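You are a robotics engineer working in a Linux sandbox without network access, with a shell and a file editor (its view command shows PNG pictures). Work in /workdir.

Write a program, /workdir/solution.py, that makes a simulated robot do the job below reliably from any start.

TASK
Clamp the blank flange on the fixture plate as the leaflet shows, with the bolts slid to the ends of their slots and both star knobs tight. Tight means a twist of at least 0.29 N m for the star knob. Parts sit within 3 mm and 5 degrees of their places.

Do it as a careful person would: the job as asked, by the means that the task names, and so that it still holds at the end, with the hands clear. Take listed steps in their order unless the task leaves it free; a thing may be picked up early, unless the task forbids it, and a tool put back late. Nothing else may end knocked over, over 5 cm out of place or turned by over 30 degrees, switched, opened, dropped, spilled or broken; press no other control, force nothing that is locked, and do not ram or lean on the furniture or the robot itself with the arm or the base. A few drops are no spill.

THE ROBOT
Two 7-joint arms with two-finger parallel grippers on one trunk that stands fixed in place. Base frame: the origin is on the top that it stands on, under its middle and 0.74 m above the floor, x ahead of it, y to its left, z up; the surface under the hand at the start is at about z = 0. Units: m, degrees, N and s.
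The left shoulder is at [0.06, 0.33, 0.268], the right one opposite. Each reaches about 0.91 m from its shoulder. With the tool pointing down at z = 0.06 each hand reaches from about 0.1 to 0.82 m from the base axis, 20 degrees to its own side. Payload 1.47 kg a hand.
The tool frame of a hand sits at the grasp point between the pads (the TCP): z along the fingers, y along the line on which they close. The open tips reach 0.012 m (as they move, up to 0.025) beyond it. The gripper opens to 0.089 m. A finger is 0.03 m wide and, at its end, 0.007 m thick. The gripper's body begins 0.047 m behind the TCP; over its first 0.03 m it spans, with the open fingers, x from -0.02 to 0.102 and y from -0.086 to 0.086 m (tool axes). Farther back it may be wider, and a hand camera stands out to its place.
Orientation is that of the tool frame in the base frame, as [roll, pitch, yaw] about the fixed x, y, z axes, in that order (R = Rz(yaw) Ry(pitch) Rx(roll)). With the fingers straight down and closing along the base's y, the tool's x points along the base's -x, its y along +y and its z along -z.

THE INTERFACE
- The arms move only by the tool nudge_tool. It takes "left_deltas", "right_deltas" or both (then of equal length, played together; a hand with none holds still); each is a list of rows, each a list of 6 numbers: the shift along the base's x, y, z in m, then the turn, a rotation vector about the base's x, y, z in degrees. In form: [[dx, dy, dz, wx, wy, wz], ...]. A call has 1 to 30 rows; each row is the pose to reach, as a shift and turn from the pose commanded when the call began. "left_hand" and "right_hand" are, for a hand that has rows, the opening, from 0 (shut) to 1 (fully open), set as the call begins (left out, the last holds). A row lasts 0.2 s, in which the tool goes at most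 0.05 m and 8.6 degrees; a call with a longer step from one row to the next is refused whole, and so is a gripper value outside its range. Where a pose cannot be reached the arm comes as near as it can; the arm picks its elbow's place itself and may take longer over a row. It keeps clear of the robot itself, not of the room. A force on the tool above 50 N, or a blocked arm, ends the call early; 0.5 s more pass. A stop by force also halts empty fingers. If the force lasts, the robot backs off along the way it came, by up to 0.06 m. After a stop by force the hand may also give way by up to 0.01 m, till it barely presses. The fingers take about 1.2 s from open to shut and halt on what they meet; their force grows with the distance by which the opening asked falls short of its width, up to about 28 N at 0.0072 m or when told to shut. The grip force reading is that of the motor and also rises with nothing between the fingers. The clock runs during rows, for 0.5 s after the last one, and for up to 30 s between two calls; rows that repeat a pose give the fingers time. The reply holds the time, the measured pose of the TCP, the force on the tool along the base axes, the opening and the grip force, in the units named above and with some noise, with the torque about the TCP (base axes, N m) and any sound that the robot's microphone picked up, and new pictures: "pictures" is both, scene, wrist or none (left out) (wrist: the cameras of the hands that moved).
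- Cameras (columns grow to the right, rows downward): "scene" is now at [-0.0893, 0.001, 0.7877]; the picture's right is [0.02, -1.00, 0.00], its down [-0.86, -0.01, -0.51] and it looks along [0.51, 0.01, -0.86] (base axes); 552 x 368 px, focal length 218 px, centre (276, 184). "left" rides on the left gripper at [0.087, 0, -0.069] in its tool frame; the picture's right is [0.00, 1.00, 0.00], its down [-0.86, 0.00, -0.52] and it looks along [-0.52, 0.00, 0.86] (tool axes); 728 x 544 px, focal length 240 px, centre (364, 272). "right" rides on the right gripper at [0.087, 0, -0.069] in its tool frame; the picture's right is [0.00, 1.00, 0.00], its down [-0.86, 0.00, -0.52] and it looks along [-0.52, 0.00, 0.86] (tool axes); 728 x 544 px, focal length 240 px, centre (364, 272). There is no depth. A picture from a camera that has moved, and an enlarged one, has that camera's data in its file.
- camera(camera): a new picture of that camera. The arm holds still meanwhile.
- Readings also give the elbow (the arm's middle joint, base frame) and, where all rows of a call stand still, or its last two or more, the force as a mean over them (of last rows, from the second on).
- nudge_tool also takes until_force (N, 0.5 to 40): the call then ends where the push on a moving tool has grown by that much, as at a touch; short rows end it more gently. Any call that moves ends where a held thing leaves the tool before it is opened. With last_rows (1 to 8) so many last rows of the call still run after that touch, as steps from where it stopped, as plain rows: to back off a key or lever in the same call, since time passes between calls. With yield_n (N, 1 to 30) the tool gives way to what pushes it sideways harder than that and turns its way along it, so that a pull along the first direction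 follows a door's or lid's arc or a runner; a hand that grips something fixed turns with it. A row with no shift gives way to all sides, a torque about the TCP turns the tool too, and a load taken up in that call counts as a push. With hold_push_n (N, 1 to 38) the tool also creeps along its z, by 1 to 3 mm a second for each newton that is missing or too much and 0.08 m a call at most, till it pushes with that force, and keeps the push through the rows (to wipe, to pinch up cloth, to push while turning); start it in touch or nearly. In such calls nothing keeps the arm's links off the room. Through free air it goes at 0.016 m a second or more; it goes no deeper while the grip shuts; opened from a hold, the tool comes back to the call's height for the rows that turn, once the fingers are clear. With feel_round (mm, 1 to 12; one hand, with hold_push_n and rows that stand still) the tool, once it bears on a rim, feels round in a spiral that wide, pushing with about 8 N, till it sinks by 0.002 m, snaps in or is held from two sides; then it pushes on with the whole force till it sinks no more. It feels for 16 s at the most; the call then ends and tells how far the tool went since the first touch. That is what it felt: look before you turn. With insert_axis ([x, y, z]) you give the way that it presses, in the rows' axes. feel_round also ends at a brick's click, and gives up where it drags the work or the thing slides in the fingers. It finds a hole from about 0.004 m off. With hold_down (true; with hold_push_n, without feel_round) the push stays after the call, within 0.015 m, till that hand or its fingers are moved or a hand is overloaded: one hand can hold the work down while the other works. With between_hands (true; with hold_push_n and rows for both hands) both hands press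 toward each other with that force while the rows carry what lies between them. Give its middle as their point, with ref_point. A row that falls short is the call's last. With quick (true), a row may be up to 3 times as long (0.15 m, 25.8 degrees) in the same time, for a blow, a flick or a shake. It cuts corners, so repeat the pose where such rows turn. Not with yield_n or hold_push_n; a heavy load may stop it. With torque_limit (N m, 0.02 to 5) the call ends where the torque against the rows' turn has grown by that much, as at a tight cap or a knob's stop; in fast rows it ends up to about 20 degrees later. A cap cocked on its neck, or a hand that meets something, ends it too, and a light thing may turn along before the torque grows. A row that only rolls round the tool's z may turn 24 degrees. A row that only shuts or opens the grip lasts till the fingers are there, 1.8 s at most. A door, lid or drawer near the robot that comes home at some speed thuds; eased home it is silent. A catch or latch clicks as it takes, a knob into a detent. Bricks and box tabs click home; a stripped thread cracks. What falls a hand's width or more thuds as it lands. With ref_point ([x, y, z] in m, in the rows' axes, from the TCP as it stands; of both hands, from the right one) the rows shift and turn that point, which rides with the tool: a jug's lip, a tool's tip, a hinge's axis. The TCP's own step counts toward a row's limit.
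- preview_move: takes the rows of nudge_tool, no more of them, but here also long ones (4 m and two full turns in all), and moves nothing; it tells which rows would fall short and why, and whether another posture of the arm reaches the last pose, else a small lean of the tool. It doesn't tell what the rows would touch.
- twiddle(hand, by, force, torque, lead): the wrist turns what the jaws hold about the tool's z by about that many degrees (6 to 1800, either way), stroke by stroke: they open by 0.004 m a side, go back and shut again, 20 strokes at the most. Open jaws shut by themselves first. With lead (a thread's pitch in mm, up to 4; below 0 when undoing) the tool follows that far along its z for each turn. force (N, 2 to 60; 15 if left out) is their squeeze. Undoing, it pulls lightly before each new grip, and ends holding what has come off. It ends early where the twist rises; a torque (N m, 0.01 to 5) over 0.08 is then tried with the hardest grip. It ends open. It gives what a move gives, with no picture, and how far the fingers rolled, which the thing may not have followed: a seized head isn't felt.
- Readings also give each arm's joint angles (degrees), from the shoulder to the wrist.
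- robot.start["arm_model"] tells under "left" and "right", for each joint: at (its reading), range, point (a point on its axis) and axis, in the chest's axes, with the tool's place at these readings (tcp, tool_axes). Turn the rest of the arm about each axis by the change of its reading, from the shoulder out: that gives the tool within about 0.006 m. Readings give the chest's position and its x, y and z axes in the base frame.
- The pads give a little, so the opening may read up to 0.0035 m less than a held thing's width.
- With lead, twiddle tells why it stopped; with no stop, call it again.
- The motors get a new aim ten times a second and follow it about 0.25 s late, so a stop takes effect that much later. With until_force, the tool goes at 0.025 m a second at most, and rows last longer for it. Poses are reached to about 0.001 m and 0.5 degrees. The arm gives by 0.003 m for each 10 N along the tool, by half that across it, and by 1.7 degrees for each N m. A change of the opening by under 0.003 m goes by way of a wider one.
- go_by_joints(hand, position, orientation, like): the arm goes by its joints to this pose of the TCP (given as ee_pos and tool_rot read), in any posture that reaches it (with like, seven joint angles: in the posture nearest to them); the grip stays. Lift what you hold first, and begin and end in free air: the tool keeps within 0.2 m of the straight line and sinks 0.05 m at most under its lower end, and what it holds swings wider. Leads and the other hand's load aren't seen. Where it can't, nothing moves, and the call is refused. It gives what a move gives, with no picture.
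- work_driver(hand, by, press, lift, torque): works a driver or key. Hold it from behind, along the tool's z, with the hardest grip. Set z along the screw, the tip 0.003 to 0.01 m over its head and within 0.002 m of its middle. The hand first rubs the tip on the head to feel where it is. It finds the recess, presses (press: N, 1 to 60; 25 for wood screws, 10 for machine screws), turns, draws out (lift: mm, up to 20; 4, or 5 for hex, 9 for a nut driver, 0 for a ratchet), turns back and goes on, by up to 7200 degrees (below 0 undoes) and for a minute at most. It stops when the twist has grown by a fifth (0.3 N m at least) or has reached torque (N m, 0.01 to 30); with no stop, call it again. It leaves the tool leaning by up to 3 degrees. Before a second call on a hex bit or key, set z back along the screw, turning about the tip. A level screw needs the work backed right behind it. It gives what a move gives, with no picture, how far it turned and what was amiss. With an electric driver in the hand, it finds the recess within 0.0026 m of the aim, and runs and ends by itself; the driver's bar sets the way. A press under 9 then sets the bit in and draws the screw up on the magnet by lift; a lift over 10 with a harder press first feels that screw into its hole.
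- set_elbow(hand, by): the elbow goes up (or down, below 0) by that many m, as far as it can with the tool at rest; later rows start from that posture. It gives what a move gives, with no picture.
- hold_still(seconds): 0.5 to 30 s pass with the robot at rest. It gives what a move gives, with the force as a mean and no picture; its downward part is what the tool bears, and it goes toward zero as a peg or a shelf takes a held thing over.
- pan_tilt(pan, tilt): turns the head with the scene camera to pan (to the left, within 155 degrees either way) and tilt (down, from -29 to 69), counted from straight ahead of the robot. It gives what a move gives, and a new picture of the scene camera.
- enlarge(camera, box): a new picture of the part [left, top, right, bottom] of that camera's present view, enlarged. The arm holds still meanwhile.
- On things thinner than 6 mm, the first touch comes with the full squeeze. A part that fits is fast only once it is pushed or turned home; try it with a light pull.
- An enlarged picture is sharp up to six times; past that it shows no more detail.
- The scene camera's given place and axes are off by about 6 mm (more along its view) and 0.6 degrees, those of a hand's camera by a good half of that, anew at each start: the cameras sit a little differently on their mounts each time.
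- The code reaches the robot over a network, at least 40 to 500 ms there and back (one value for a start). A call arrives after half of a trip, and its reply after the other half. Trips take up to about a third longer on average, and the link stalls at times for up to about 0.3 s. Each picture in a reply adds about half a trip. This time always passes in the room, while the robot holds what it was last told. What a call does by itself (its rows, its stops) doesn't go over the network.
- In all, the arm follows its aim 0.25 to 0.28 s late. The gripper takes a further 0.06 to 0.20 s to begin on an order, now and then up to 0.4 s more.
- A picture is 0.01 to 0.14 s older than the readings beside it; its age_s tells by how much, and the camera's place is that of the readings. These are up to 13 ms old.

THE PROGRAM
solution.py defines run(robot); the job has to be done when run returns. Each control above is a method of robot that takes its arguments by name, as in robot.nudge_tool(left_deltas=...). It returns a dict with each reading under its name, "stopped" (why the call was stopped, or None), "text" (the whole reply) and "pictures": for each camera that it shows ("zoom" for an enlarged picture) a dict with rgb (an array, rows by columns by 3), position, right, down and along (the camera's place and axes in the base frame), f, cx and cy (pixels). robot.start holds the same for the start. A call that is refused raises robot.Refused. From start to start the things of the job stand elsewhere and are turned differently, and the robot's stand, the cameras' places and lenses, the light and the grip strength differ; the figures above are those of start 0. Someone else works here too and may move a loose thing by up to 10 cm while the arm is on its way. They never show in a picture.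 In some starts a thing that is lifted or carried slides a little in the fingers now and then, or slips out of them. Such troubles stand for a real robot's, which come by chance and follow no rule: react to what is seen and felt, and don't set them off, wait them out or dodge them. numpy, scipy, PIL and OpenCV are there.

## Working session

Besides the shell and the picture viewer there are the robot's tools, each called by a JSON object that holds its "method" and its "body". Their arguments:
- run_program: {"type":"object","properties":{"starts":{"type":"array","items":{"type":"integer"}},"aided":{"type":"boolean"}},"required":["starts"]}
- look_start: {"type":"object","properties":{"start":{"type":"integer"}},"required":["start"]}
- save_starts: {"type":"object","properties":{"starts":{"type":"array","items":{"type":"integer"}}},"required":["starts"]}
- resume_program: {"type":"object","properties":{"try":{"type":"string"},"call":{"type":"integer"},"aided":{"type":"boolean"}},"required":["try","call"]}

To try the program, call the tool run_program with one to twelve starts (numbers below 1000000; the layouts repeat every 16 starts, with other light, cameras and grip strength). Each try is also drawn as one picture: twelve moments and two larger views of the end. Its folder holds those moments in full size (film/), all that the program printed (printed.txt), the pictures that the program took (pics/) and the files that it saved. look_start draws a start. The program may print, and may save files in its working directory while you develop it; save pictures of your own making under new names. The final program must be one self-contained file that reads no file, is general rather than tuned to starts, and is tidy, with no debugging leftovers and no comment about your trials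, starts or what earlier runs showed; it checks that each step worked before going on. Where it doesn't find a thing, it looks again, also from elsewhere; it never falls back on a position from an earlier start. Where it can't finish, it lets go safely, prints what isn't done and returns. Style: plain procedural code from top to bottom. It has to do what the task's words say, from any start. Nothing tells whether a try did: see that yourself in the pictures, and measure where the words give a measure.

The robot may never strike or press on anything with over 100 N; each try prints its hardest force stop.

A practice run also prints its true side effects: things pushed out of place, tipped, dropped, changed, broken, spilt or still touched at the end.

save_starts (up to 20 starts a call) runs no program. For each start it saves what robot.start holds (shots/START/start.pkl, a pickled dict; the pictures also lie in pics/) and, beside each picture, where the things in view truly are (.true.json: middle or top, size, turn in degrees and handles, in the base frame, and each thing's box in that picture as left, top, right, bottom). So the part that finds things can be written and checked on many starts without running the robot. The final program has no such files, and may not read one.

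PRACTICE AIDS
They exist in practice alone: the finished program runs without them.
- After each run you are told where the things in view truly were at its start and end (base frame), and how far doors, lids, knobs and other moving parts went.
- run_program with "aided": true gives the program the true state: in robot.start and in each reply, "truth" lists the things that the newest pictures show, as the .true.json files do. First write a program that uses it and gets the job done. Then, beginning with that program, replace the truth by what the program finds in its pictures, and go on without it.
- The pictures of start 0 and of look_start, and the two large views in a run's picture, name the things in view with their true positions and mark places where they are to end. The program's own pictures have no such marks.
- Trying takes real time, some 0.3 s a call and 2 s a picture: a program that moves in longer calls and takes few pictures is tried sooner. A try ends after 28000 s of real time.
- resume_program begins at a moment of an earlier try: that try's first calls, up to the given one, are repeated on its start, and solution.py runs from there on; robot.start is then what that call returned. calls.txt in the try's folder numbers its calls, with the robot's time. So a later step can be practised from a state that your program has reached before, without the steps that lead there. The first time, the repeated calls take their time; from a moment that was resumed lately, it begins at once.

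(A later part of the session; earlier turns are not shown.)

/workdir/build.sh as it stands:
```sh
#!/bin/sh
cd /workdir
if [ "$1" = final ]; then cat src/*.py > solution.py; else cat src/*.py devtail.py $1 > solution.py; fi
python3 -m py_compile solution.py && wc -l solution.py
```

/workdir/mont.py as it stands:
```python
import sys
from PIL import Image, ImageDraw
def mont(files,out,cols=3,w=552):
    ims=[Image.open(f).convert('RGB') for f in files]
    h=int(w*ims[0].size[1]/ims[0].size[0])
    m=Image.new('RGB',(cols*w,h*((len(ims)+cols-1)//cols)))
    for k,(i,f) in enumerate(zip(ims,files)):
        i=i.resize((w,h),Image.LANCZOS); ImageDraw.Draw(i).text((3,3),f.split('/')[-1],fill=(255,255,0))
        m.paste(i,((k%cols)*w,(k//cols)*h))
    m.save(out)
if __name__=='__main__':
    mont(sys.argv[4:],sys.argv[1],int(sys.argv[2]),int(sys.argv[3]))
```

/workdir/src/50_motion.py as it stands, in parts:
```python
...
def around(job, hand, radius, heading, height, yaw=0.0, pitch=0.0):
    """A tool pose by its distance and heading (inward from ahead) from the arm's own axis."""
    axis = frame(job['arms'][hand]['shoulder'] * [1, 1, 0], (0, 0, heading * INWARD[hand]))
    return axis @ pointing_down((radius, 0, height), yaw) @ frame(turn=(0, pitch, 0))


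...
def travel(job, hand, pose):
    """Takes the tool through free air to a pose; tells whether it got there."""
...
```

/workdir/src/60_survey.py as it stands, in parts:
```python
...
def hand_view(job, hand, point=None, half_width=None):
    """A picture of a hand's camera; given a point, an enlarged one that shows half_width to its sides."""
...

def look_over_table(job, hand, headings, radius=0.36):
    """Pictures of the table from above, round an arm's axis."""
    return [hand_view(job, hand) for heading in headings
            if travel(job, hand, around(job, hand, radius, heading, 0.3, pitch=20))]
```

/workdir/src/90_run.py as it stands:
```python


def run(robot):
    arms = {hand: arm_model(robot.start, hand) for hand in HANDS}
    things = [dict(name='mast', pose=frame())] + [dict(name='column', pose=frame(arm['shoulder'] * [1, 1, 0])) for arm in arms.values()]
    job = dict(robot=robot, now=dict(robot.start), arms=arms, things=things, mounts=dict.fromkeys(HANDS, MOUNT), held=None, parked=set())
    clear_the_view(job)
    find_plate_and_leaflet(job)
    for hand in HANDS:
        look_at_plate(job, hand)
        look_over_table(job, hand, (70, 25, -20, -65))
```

{"method": "run_program", "body": {"starts": [0,1], "aided": true}}

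```text
start 0: the program ran to its end; ended at 67 s after 42 calls; force stops 0; side effects: none; picture: runs/014_start0/film.png
truly, at the start (base frame, m): centring plug middle [0.177, 0.086, 0.023], turned 138.0 degrees; blank flange middle [0.459, 0.442, 0.016], turned 14.0 degrees; heel post middle [0.369, 0.296, 0.02], turned -12.0 degrees; slot bolt middle [0.362, -0.402, 0.039], turned -164.0 degrees; clamp strap middle [0.513, -0.228, 0.007], turned 117.0 degrees; thick washer middle [0.429, -0.09, 0.004], turned -49.0 degrees; heel post middle [0.194, 0.296, 0.02], turned -94.0 degrees; slot bolt middle [0.377, -0.215, 0.039], turned 136.0 degrees; clamp strap middle [0.363, -0.321, 0.007], turned -175.0 degrees; thick washer middle [0.509, -0.327, 0.004], turned 34.0 degrees; star knob middle [0.17, -0.248, 0.015], turned 35.0 degrees; star knob middle [0.198, -0.332, 0.015], turned -132.0 degrees; leaflet middle [0.607, 0.069, 0.133], turned -95.0 degrees; pin holder middle [0.265, 0.37, 0.011], turned -90.0 degrees
truly, at the end (base frame, m): centring plug middle [0.177, 0.086, 0.023], turned 138.0 degrees; blank flange middle [0.459, 0.442, 0.016], turned 14.0 degrees; heel post middle [0.369, 0.296, 0.02], turned -12.0 degrees; slot bolt middle [0.362, -0.402, 0.039], turned -164.0 degrees; clamp strap middle [0.513, -0.228, 0.007], turned 117.0 degrees; heel post middle [0.194, 0.296, 0.02], turned -94.0 degrees; slot bolt middle [0.377, -0.215, 0.039], turned 136.0 degrees; clamp strap middle [0.363, -0.321, 0.007], turned -175.0 degrees; thick washer middle [0.509, -0.327, 0.004], turned 34.0 degrees; star knob middle [0.17, -0.248, 0.015], turned 35.0 degrees; star knob middle [0.198, -0.332, 0.015], turned -132.0 degrees
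plate [0.3382 0.066  0.    ] 0.313466175636257 0.36894249209169966
leaflet [ 0.6171  0.0617 -0.    ] -2.6800504930422187 0.5748521522093953
cpu 10

start 1: the program ran to its end; ended at 65 s after 40 calls; force stops 0; side effects: none; picture: runs/014_start1/film.png
truly, at the start (base frame, m): centring plug middle [0.209, 0.253, 0.023], turned -155.0 degrees; blank flange middle [0.092, 0.166, 0.016], turned -165.0 degrees; heel post middle [0.317, 0.424, 0.02], turned 14.0 degrees; slot bolt middle [0.159, -0.101, 0.039], turned 178.0 degrees; clamp strap middle [0.343, -0.191, 0.007], turned -143.0 degrees; thick washer middle [0.157, -0.019, 0.004], turned -170.0 degrees; heel post middle [0.302, 0.289, 0.02], turned 121.0 degrees; slot bolt middle [0.263, -0.157, 0.039], turned 85.0 degrees; clamp strap middle [0.092, 0.018, 0.007], turned -74.0 degrees; thick washer middle [0.179, -0.198, 0.004], turned 176.0 degrees; star knob middle [0.245, -0.296, 0.015], turned -90.0 degrees; star knob middle [0.237, -0.458, 0.015], turned -48.0 degrees; leaflet middle [0.557, 0.11, 0.133], turned -86.0 degrees; pin holder middle [0.215, 0.37, 0.011], turned -90.0 degrees
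truly, at the end (base frame, m): centring plug middle [0.209, 0.253, 0.023], turned -155.0 degrees; blank flange middle [0.092, 0.166, 0.016], turned -165.0 degrees; slot bolt middle [0.159, -0.101, 0.039], turned 178.0 degrees; clamp strap middle [0.343, -0.191, 0.007], turned -143.0 degrees; thick washer middle [0.157, -0.019, 0.004], turned -170.0 degrees; heel post middle [0.302, 0.289, 0.02], turned 121.0 degrees; slot bolt middle [0.263, -0.157, 0.039], turned 85.0 degrees; clamp strap middle [0.092, 0.018, 0.007], turned -74.0 degrees; thick washer middle [0.179, -0.198, 0.004], turned 176.0 degrees; star knob middle [0.245, -0.296, 0.015], turned -90.0 degrees; star knob middle [0.237, -0.458, 0.015], turned -48.0 degrees
plate [0.2975 0.0618 0.    ] -0.17010630658316933 0.40640756544638384
leaflet [0.589  0.0998 0.    ] 4.394788517866518 0.5882327510195648
cpu 9
```

```bash
cd /workdir && cat runs/014_start0/calls.txt | cut -c1-220; ls runs/014_start0/pics runs/014_start1/pics; python3 mont.py pics/m.png 4 480 runs/014_start0/pics/0[0-9][0-9]_*.png
```

```text
1 0.9 s nudge_tool
2 1.7 s nudge_tool
3 5.6 s go_by_joints
4 9.3 s go_by_joints
5 10.4 s pan_tilt
6 22.8 s go_by_joints
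7 22.8 s camera
8 25.5 s go_by_joints
9 25.6 s camera
10 28.2 s go_by_joints
11 28.4 s camera
12 31.0 s go_by_joints
13 31.1 s camera
14 34.6 s go_by_joints
15 34.7 s camera
16 36.3 s go_by_joints
17 36.4 s camera
18 38.2 s go_by_joints
19 38.3 s camera
20 40.2 s go_by_joints
21 40.4 s camera
22 42.2 s go_by_joints
23 42.4 s camera
24 43.9 s go_by_joints
25 47.6 s go_by_joints
26 47.7 s camera
27 50.4 s go_by_joints
28 50.5 s camera
29 53.1 s go_by_joints
30 53.2 s camera
31 55.9 s go_by_joints
32 56.0 s camera
33 59.4 s go_by_joints
34 59.5 s camera
35 61.1 s go_by_joints
36 61.2 s camera
37 63.2 s go_by_joints
38 63.3 s camera
39 65.2 s go_by_joints
40 65.3 s camera
41 67.3 s go_by_joints
42 67.4 s camera
runs/014_start0/pics:
000_left.json
000_left.png
000_right.json
000_right.png
000_scene.json
000_scene.png
006_scene.json
006_scene.png
009_left.json
009_left.png
011_left.json
011_left.png
014_left.json
014_left.png
016_left.json
016_left.png
019_left.json
019_left.png
021_left.json
021_left.png
023_left.json
023_left.png
026_left.json
026_left.png
028_left.json
028_left.png
032_right.json
032_right.png
034_right.json
034_right.png
037_right.json
037_right.png
039_right.json
039_right.png
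042_right.json
042_right.png
044_right.json
044_right.png
046_right.json
046_right.png
049_right.json
049_right.png
051_right.json
051_right.png

runs/014_start1/pics:
000_left.json
000_left.png
000_right.json
000_right.png
000_scene.json
000_scene.png
006_scene.json
006_scene.png
009_left.json
009_left.png
011_left.json
011_left.png
014_left.json
014_left.png
016_left.json
016_left.png
019_left.json
019_left.png
021_left.json
021_left.png
023_left.json
023_left.png
026_left.json
026_left.png
030_right.json
030_right.png
032_right.json
032_right.png
035_right.json
035_right.png
037_right.json
037_right.png
040_right.json
040_right.png
042_right.json
042_right.png
044_right.json
044_right.png
047_right.json
047_right.png
049_right.json
049_right.png
```

View /workdir/pics/m.png

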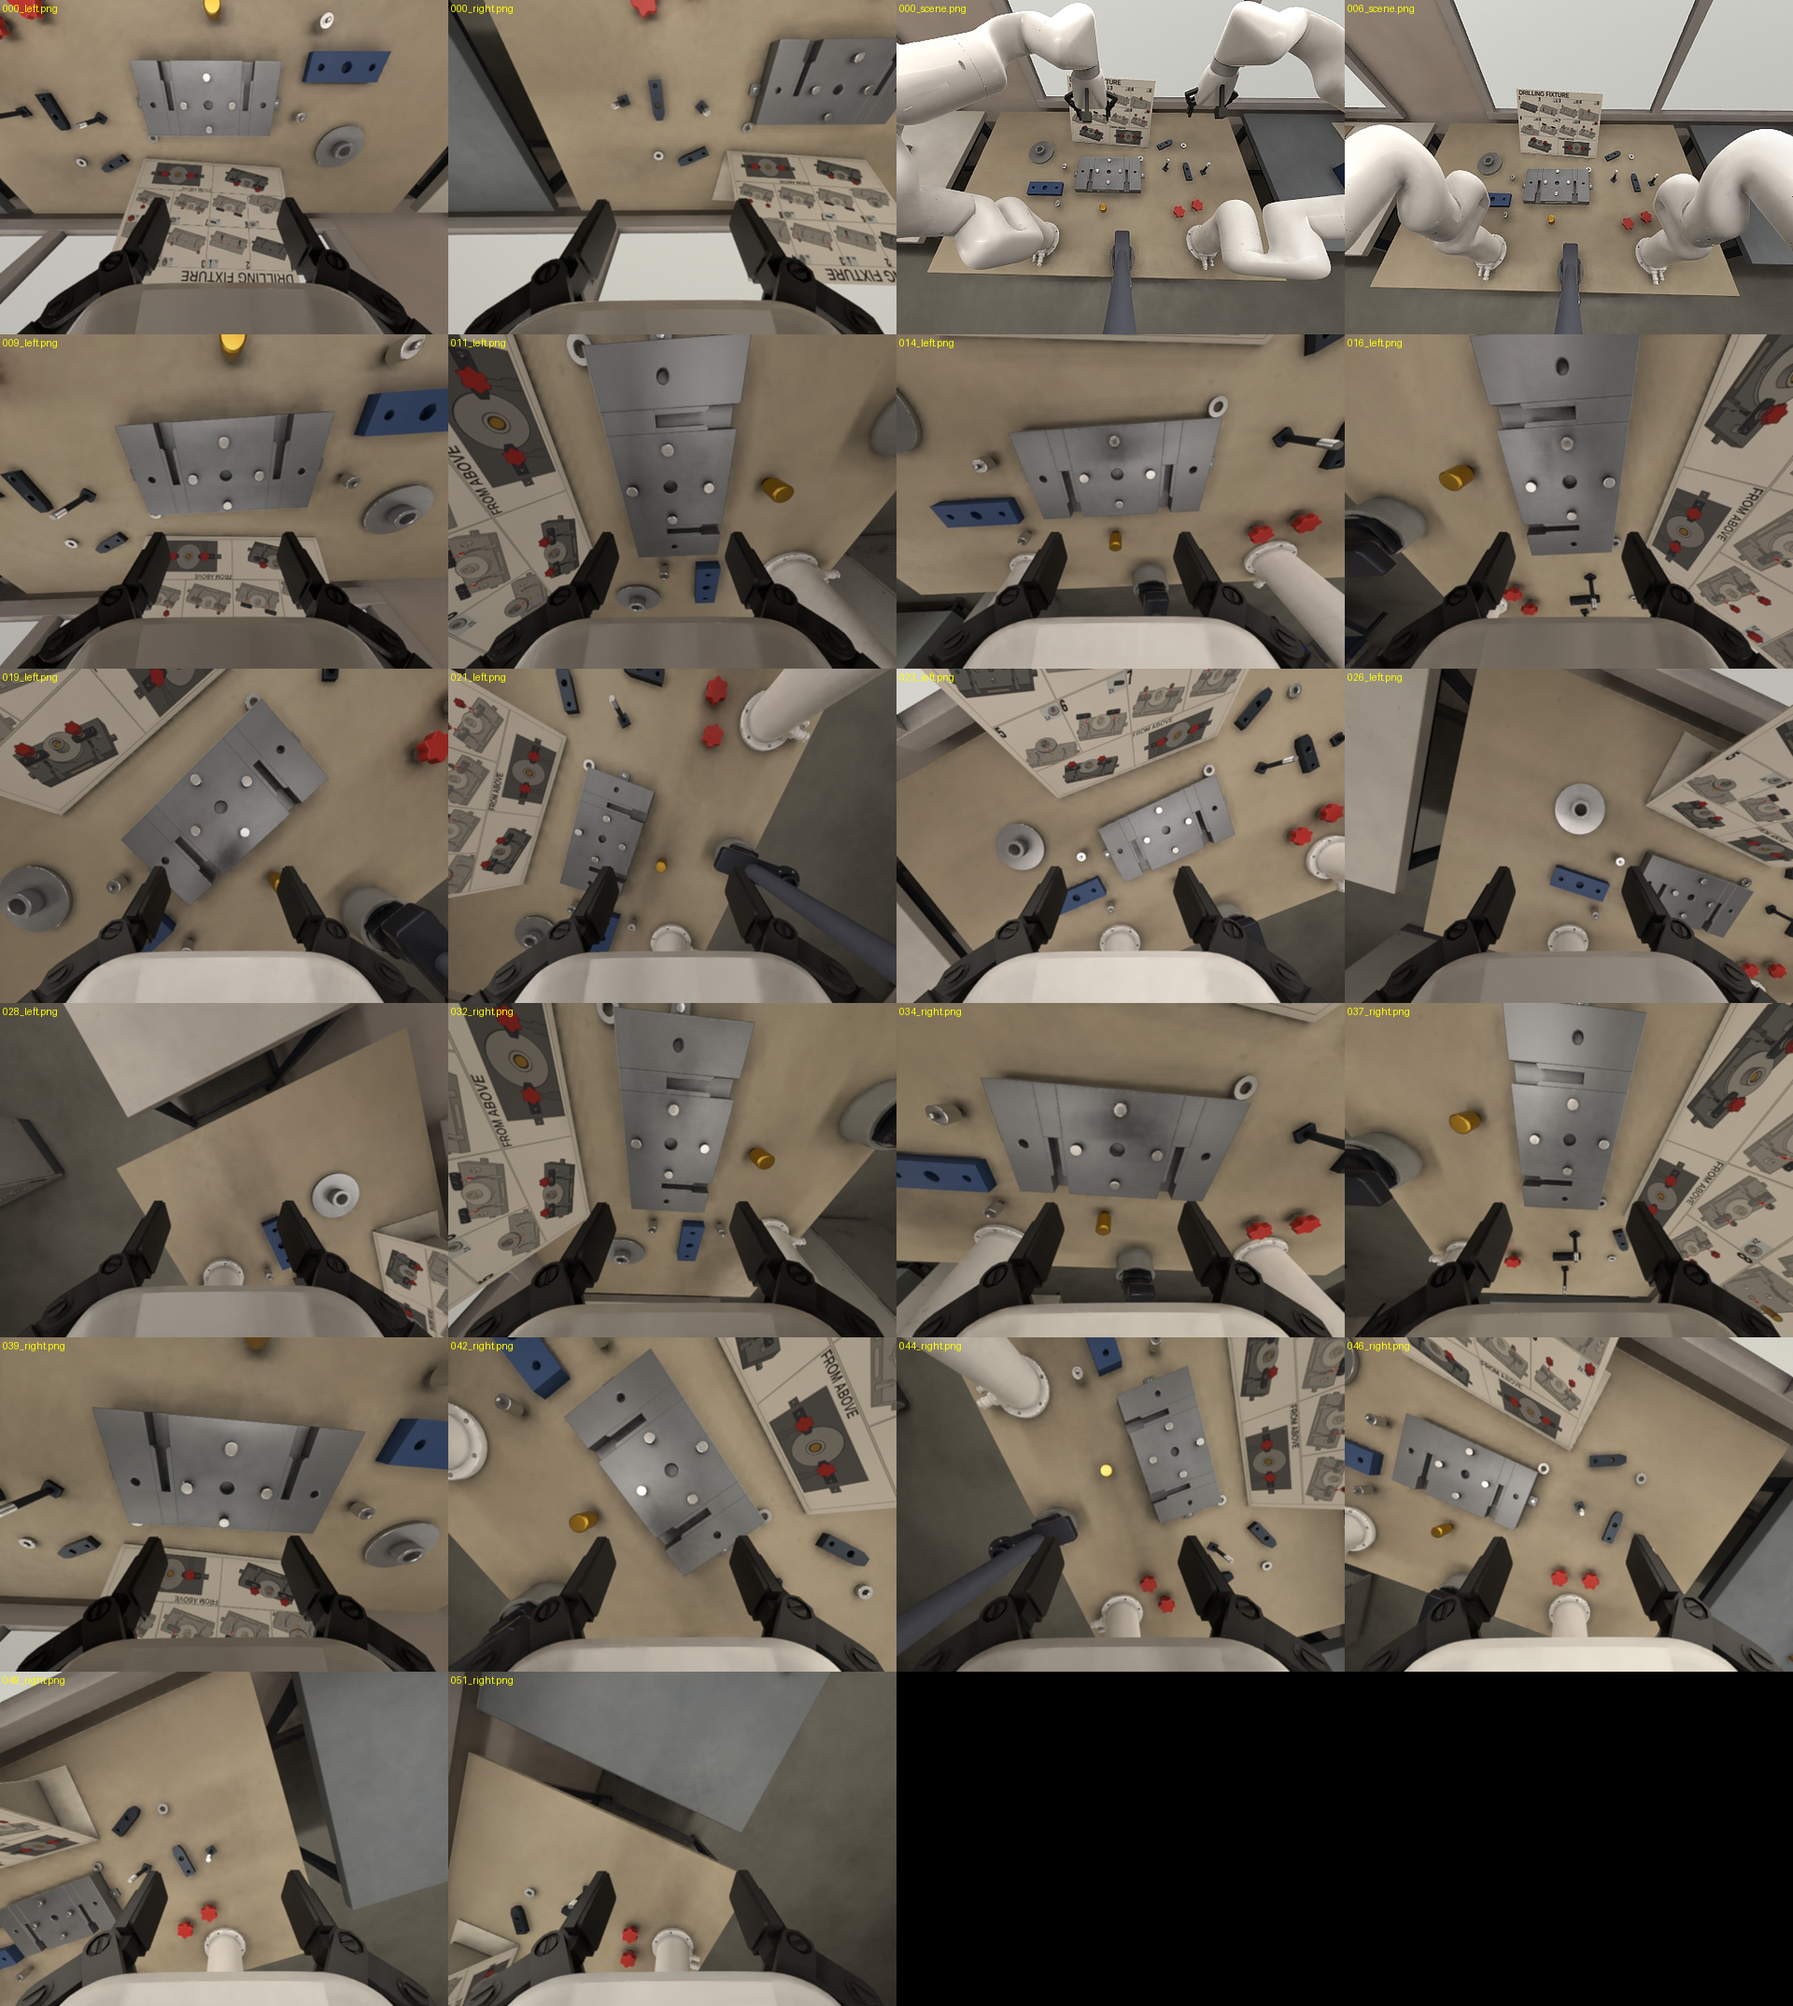

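```bash
cd /workdir && python3 - <<'E'
import re
s=open('src/60_survey.py').read()
i=s.index('def look_over_table')
s=s[:i]+'''def look_over_table(job, hand, turn=0):
    """Pictures of the table from above, round an arm's axis."""
    stations = [(0.36, heading, 0.3, 0, 20) for heading in (70, 25, -20)] + [(0.24, heading, 0.19, 0, 5) for heading in (-35, 20, 75)]
    return [hand_view(job, hand) for radius, heading, *rest in stations
            if travel(job, hand, around(job, hand, radius, heading + turn, *rest))]
'''
open('src/60_survey.py','w').write(s)
s=open('src/90_run.py').read().replace("look_over_table(job, hand, (70, 25, -20, -65))","look_over_table(job, hand)")
open('src/90_run.py','w').write(s)
E
./build.sh
```

```text
744 solution.py
```

{"method": "run_program", "body": {"starts": [0,17,34,51,68,85,102,119], "aided": true}}

```text
start 0: the program ran to its end; ended at 77 s after 50 calls; force stops 0; side effects: none; picture: runs/015_start0/film.png
truly, at the start (base frame, m): centring plug middle [0.177, 0.086, 0.023], turned 138.0 degrees; blank flange middle [0.459, 0.442, 0.016], turned 14.0 degrees; heel post middle [0.369, 0.296, 0.02], turned -12.0 degrees; slot bolt middle [0.362, -0.402, 0.039], turned -164.0 degrees; clamp strap middle [0.513, -0.228, 0.007], turned 117.0 degrees; thick washer middle [0.429, -0.09, 0.004], turned -49.0 degrees; heel post middle [0.194, 0.296, 0.02], turned -94.0 degrees; slot bolt middle [0.377, -0.215, 0.039], turned 136.0 degrees; clamp strap middle [0.363, -0.321, 0.007], turned -175.0 degrees; thick washer middle [0.509, -0.327, 0.004], turned 34.0 degrees; star knob middle [0.17, -0.248, 0.015], turned 35.0 degrees; star knob middle [0.198, -0.332, 0.015], turned -132.0 degrees;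 leaflet middle [0.607, 0.069, 0.133], turned -95.0 degrees; pin holder middle [0.265, 0.37, 0.011], turned -90.0 degrees
truly, at the end (base frame, m): centring plug middle [0.177, 0.086, 0.023], turned 138.0 degrees; blank flange middle [0.459, 0.442, 0.016], turned 14.0 degrees; heel post middle [0.369, 0.296, 0.02], turned -12.0 degrees; slot bolt middle [0.362, -0.402, 0.039], turned -164.0 degrees; clamp strap middle [0.513, -0.228, 0.007], turned 117.0 degrees; thick washer middle [0.429, -0.09, 0.004], turned -49.0 degrees; heel post middle [0.194, 0.296, 0.02], turned -94.0 degrees; slot bolt middle [0.377, -0.215, 0.039], turned 136.0 degrees; clamp strap middle [0.363, -0.321, 0.007], turned -175.0 degrees; thick washer middle [0.509, -0.327, 0.004], turned 34.0 degrees; star knob middle [0.17, -0.248, 0.015], turned 35.0 degrees; star knob middle [0.198, -0.332, 0.015], turned -132.0 degrees
plate [0.3382 0.066  0.    ] 0.13867412566409565 0.3683638138589103
leaflet [ 0.6171  0.0616 -0.    ] -2.7536489498063492 0.5601326942456583
cpu 9

start 17: the program ran to its end; ended at 86 s after 48 calls; force stops 0; side effects: none; picture: runs/015_start17/film.png
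truly, at the start (base frame, m): centring plug middle [0.209, 0.253, 0.023], turned -155.0 degrees; blank flange middle [0.092, 0.166, 0.016], turned -165.0 degrees; heel post middle [0.317, 0.424, 0.02], turned 14.0 degrees; slot bolt middle [0.159, -0.101, 0.039], turned 178.0 degrees; clamp strap middle [0.343, -0.191, 0.007], turned -143.0 degrees; thick washer middle [0.157, -0.019, 0.004], turned -170.0 degrees; heel post middle [0.302, 0.289, 0.02], turned 121.0 degrees; slot bolt middle [0.263, -0.157, 0.039], turned 85.0 degrees; clamp strap middle [0.092, 0.018, 0.007], turned -74.0 degrees; thick washer middle [0.179, -0.198, 0.004], turned 176.0 degrees; star knob middle [0.245, -0.296, 0.015], turned -90.0 degrees; star knob middle [0.237, -0.458, 0.015], turned -48.0 degrees; leaflet middle [0.557, 0.11, 0.133], turned -86.0 degrees; pin holder middle [0.215, 0.37, 0.011], turned -90.0 degrees
truly, at the end (base frame, m): centring plug middle [0.209, 0.253, 0.023], turned -155.0 degrees; blank flange middle [0.092, 0.166, 0.016], turned -165.0 degrees; slot bolt middle [0.159, -0.101, 0.039], turned 178.0 degrees; clamp strap middle [0.343, -0.191, 0.007], turned -143.0 degrees; thick washer middle [0.157, -0.019, 0.004], turned -170.0 degrees; heel post middle [0.302, 0.289, 0.02], turned 121.0 degrees; slot bolt middle [0.263, -0.157, 0.039], turned 85.0 degrees; clamp strap middle [0.092, 0.018, 0.007], turned -74.0 degrees; thick washer middle [0.179, -0.198, 0.004], turned 176.0 degrees; star knob middle [0.245, -0.296, 0.015], turned -90.0 degrees
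plate [ 0.2817  0.0669 -0.    ] 0.005313845133714074 0.3625760144016449
leaflet [ 0.5555  0.1063 -0.    ] 5.692780870493126 0.62033152100641
cpu 9

start 34: the program ran to its end; ended at 90 s after 48 calls; force stops 0; side effects: none; picture: runs/015_start34/film.png
truly, at the start (base frame, m): centring plug middle [0.34, 0.403, 0.023], turned 103.0 degrees; blank flange middle [0.394, 0.532, 0.016], turned -1.0 degrees; heel post middle [0.145, 0.176, 0.02], turned -36.0 degrees; slot bolt middle [0.427, -0.168, 0.039], turned -138.0 degrees; clamp strap middle [0.258, -0.202, 0.007], turned 120.0 degrees; thick washer middle [0.352, -0.244, 0.004], turned -88.0 degrees; heel post middle [0.427, 0.306, 0.02], turned 123.0 degrees; slot bolt middle [0.148, -0.194, 0.039], turned -84.0 degrees; clamp strap middle [0.568, -0.147, 0.007], turned -172.0 degrees; thick washer middle [0.478, -0.164, 0.004], turned 28.0 degrees; star knob middle [0.388, -0.056, 0.015], turned 151.0 degrees; star knob middle [0.195, -0.329, 0.015], turned 96.0 degrees; leaflet middle [0.594, 0.191, 0.133], turned -92.0 degrees; pin holder middle [0.265, 0.47, 0.011], turned -90.0 degrees
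truly, at the end (base frame, m): centring plug middle [0.34, 0.403, 0.023], turned 103.0 degrees; blank flange middle [0.394, 0.532, 0.016], turned -1.0 degrees; heel post middle [0.145, 0.176, 0.02], turned -36.0 degrees; slot bolt middle [0.427, -0.168, 0.039], turned -138.0 degrees; clamp strap middle [0.258, -0.202, 0.007], turned 120.0 degrees; thick washer middle [0.352, -0.244, 0.004], turned -88.0 degrees; heel post middle [0.427, 0.306, 0.02], turned 123.0 degrees; slot bolt middle [0.148, -0.194, 0.039], turned -84.0 degrees; clamp strap middle [0.568, -0.147, 0.007], turned -172.0 degrees; thick washer middle [0.478, -0.164, 0.004], turned 28.0 degrees; star knob middle [0.388, -0.056, 0.015], turned 151.0 degrees; star knob middle [0.195, -0.329, 0.015], turned 96.0 degrees; pin holder middle [0.265, 0.47, 0.011], turned -90.0 degrees
plate [ 0.345   0.1702 -0.    ] -0.06078985185547413 0.3690123029150379
leaflet [ 0.6069  0.1903 -0.    ] -1.8242594830102652 0.607678198120807
cpu 9

start 51: the program ran to its end; ended at 94 s after 50 calls; force stops 0; side effects: none; picture: runs/015_start51/film.png
truly, at the start (base frame, m): centring plug middle [0.155, 0.232, 0.023], turned -92.0 degrees; blank flange middle [0.402, 0.215, 0.016], turned -177.0 degrees; heel post middle [0.333, 0.379, 0.02], turned -75.0 degrees; slot bolt middle [0.106, -0.088, 0.039], turned -41.0 degrees; clamp strap middle [0.377, -0.437, 0.007], turned 45.0 degrees; thick washer middle [0.153, -0.338, 0.004], turned 96.0 degrees; heel post middle [0.163, 0.084, 0.02], turned -61.0 degrees; slot bolt middle [0.34, -0.35, 0.039], turned 41.0 degrees; clamp strap middle [0.226, -0.34, 0.007], turned 95.0 degrees; thick washer middle [0.195, -0.199, 0.004], turned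 -44.0 degrees; star knob middle [0.345, -0.271, 0.015], turned -93.0 degrees; leaflet middle [0.544, -0.087, 0.133], turned -87.0 degrees; pin holder middle [0.265, 0.27, 0.011], turned -90.0 degrees
truly, at the end (base frame, m): centring plug middle [0.155, 0.232, 0.023], turned -92.0 degrees; blank flange middle [0.402, 0.215, 0.016], turned -177.0 degrees; heel post middle [0.333, 0.379, 0.02], turned -75.0 degrees; slot bolt middle [0.106, -0.088, 0.039], turned -41.0 degrees; clamp strap middle [0.377, -0.437, 0.007], turned 45.0 degrees; thick washer middle [0.153, -0.338, 0.004], turned 96.0 degrees; heel post middle [0.163, 0.084, 0.02], turned -61.0 degrees; slot bolt middle [0.34, -0.35, 0.039], turned 41.0 degrees; thick washer middle [0.195, -0.199, 0.004], turned -44.0 degrees; star knob middle [0.151, -0.426, 0.015], turned 51.0 degrees; star knob middle [0.345, -0.271, 0.015], turned -93.0 degrees; leaflet middle [0.544, -0.087, 0.133], turned -87.0 degrees; pin holder middle [0.265, 0.27, 0.011], turned -90.0 degrees
plate [ 0.3358 -0.0359 -0.    ] 0.3867805750532692 0.3620280846886137
leaflet [ 0.5499 -0.0916  0.    ] 4.217233748071505 0.6606401448304716
cpu 10

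start 68: the program ran to its end; ended at 78 s after 48 calls; force stops 0; side effects: none; picture: runs/015_start68/film.png
truly, at the start (base frame, m): centring plug middle [0.163, 0.25, 0.023], turned 86.0 degrees; blank flange middle [0.561, 0.491, 0.016], turned -174.0 degrees; slot bolt middle [0.407, -0.108, 0.039], turned 110.0 degrees; clamp strap middle [0.18, 0.062, 0.007], turned -102.0 degrees; thick washer middle [0.388, -0.18, 0.004], turned 1.0 degrees; heel post middle [0.345, 0.413, 0.02], turned -29.0 degrees; slot bolt middle [0.422, -0.038, 0.039], turned -117.0 degrees; clamp strap middle [0.498, -0.098, 0.007], turned 5.0 degrees; thick washer middle [0.287, -0.233, 0.004], turned 75.0 degrees; star knob middle [0.15, -0.056, 0.015], turned -77.0 degrees; star knob middle [0.23, -0.079, 0.015], turned -42.0 degrees; leaflet middle [0.613, 0.164, 0.133], turned -92.0 degrees
truly, at the end (base frame, m): centring plug middle [0.163, 0.25, 0.023], turned 86.0 degrees; blank flange middle [0.561, 0.491, 0.016], turned -174.0 degrees; heel post middle [0.093, 0.408, 0.02], turned 53.0 degrees; slot bolt middle [0.407, -0.108, 0.039], turned 110.0 degrees; clamp strap middle [0.18, 0.062, 0.007], turned -102.0 degrees; thick washer middle [0.388, -0.18, 0.004], turned 1.0 degrees; heel post middle [0.345, 0.413, 0.02], turned -29.0 degrees; slot bolt middle [0.422, -0.038, 0.039], turned -117.0 degrees; clamp strap middle [0.498, -0.098, 0.007], turned 5.0 degrees; thick washer middle [0.287, -0.233, 0.004], turned 75.0 degrees; star knob middle [0.15, -0.056, 0.015], turned -77.0 degrees; star knob middle [0.23, -0.079, 0.015], turned -42.0 degrees
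plate [ 0.3469  0.1773 -0.    ] 0.25824262893036265 0.3512956796862618
leaflet [ 0.6328  0.1729 -0.    ] -0.7323589841942763 0.643251123008015
cpu 9

start 85: the program ran to its end; ended at 92 s after 50 calls; force stops 0; side effects: none; picture: runs/015_start85/film.png
truly, at the start (base frame, m): centring plug middle [0.097, 0.226, 0.023], turned 45.0 degrees; blank flange middle [0.443, 0.401, 0.016], turned -21.0 degrees; heel post middle [0.328, 0.468, 0.02], turned -60.0 degrees; slot bolt middle [0.413, -0.141, 0.039], turned -79.0 degrees; clamp strap middle [0.273, -0.182, 0.007], turned -19.0 degrees; thick washer middle [0.081, -0.099, 0.004], turned 59.0 degrees; heel post middle [0.44, 0.122, 0.02], turned 4.0 degrees; slot bolt middle [0.189, 0.1, 0.039], turned -41.0 degrees; clamp strap middle [0.293, -0.421, 0.007], turned -122.0 degrees; thick washer middle [0.282, -0.325, 0.004], turned -81.0 degrees; star knob middle [0.495, -0.239, 0.015], turned 2.0 degrees; star knob middle [0.395, -0.301, 0.015], turned 90.0 degrees; leaflet middle [0.605, 0.078, 0.133], turned -91.0 degrees; pin holder middle [0.265, 0.37, 0.011], turned -90.0 degrees
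truly, at the end (base frame, m): centring plug middle [0.097, 0.226, 0.023], turned 45.0 degrees; blank flange middle [0.443, 0.401, 0.016], turned -21.0 degrees; slot bolt middle [0.413, -0.141, 0.039], turned -79.0 degrees; clamp strap middle [0.273, -0.182, 0.007], turned -19.0 degrees; thick washer middle [0.081, -0.099, 0.004], turned 59.0 degrees; heel post middle [0.44, 0.122, 0.02], turned 4.0 degrees; slot bolt middle [0.189, 0.1, 0.039], turned -41.0 degrees; clamp strap middle [0.293, -0.421, 0.007], turned -122.0 degrees; thick washer middle [0.282, -0.325, 0.004], turned -81.0 degrees; star knob middle [0.495, -0.239, 0.015], turned 2.0 degrees; star knob middle [0.395, -0.301, 0.015], turned 90.0 degrees
plate [ 0.3495  0.0651 -0.    ] 0.2599884815404498 0.33156703104912344
leaflet [ 0.622   0.0734 -0.    ] 0.07571685449971194 0.6206737234847018
cpu 9

start 102: the program ran to its end; ended at 76 s after 50 calls; force stops 0; side effects: none; picture: runs/015_start102/film.png
truly, at the start (base frame, m): centring plug middle [0.418, 0.507, 0.023], turned 1.0 degrees; blank flange middle [0.445, 0.381, 0.016], turned -89.0 degrees; heel post middle [0.195, 0.174, 0.02], turned -94.0 degrees; slot bolt middle [0.149, -0.199, 0.039], turned 57.0 degrees; clamp strap middle [0.34, -0.318, 0.007], turned -172.0 degrees; thick washer middle [0.478, -0.235, 0.004], turned 49.0 degrees; heel post middle [0.189, 0.31, 0.02], turned 14.0 degrees; slot bolt middle [0.239, 0.025, 0.039], turned 109.0 degrees; clamp strap middle [0.438, -0.128, 0.007], turned 120.0 degrees; thick washer middle [0.226, -0.124, 0.004], turned 56.0 degrees; star knob middle [0.424, -0.38, 0.015], turned 176.0 degrees; star knob middle [0.123, -0.078, 0.015], turned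 -128.0 degrees; pin holder middle [0.265, 0.37, 0.011], turned -90.0 degrees; leaflet middle [0.6, 0.044, 0.133], turned -90.0 degrees
truly, at the end (base frame, m): centring plug middle [0.418, 0.507, 0.023], turned 1.0 degrees; blank flange middle [0.445, 0.381, 0.016], turned -89.0 degrees; heel post middle [0.195, 0.174, 0.02], turned -94.0 degrees; slot bolt middle [0.149, -0.199, 0.039], turned 57.0 degrees; clamp strap middle [0.34, -0.318, 0.007], turned -172.0 degrees; thick washer middle [0.478, -0.235, 0.004], turned 49.0 degrees; heel post middle [0.189, 0.31, 0.02], turned 14.0 degrees; slot bolt middle [0.239, 0.025, 0.039], turned 109.0 degrees; clamp strap middle [0.438, -0.128, 0.007], turned 120.0 degrees; thick washer middle [0.226, -0.124, 0.004], turned 56.0 degrees; star knob middle [0.424, -0.38, 0.015], turned 176.0 degrees; star knob middle [0.123, -0.078, 0.015], turned -128.0 degrees
plate [ 0.3355  0.0792 -0.    ] -0.3073376797714696 0.33426877501039765
leaflet [ 0.6025  0.0548 -0.    ] 0.26228687448991617 0.6369576280985935
cpu 9

start 119: the program ran to its end; ended at 78 s after 48 calls; force stops 0; side effects: none; picture: runs/015_start119/film.png
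truly, at the start (base frame, m): centring plug middle [0.101, 0.089, 0.023], turned -61.0 degrees; blank flange middle [0.437, 0.15, 0.016], turned -115.0 degrees; heel post middle [0.089, -0.107, 0.02], turned -10.0 degrees; slot bolt middle [0.446, -0.176, 0.039], turned 168.0 degrees; clamp strap middle [0.276, -0.775, 0.007], turned 117.0 degrees; thick washer middle [0.243, -0.453, 0.004], turned -70.0 degrees; heel post middle [0.169, -0.134, 0.02], turned -10.0 degrees; slot bolt middle [0.187, -0.269, 0.039], turned -7.0 degrees; clamp strap middle [0.33, -0.517, 0.007], turned 67.0 degrees; thick washer middle [0.176, -0.612, 0.004], turned 178.0 degrees; star knob middle [0.107, -0.473, 0.015], turned 35.0 degrees; star knob middle [0.307, -0.657, 0.015], turned -15.0 degrees; pin holder middle [0.265, 0.07, 0.011], turned -90.0 degrees; leaflet middle [0.6, -0.331, 0.133], turned -97.0 degrees
truly, at the end (base frame, m): centring plug middle [0.101, 0.089, 0.023], turned -61.0 degrees; blank flange middle [0.437, 0.15, 0.016], turned -115.0 degrees; heel post middle [0.089, -0.107, 0.02], turned -10.0 degrees; slot bolt middle [0.446, -0.176, 0.039], turned 168.0 degrees; heel post middle [0.169, -0.134, 0.02], turned -10.0 degrees; slot bolt middle [0.187, -0.269, 0.039], turned -7.0 degrees; clamp strap middle [0.33, -0.517, 0.007], turned 67.0 degrees; star knob middle [0.107, -0.473, 0.015], turned 35.0 degrees; pin holder middle [0.265, 0.07, 0.011], turned -90.0 degrees
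plate [ 0.3376 -0.2212 -0.    ] -0.5956402807952202 0.2955891573536378
leaflet [ 0.6008 -0.3234 -0.    ] -6.6013176497973465 0.6117946138829207
cpu 10
```

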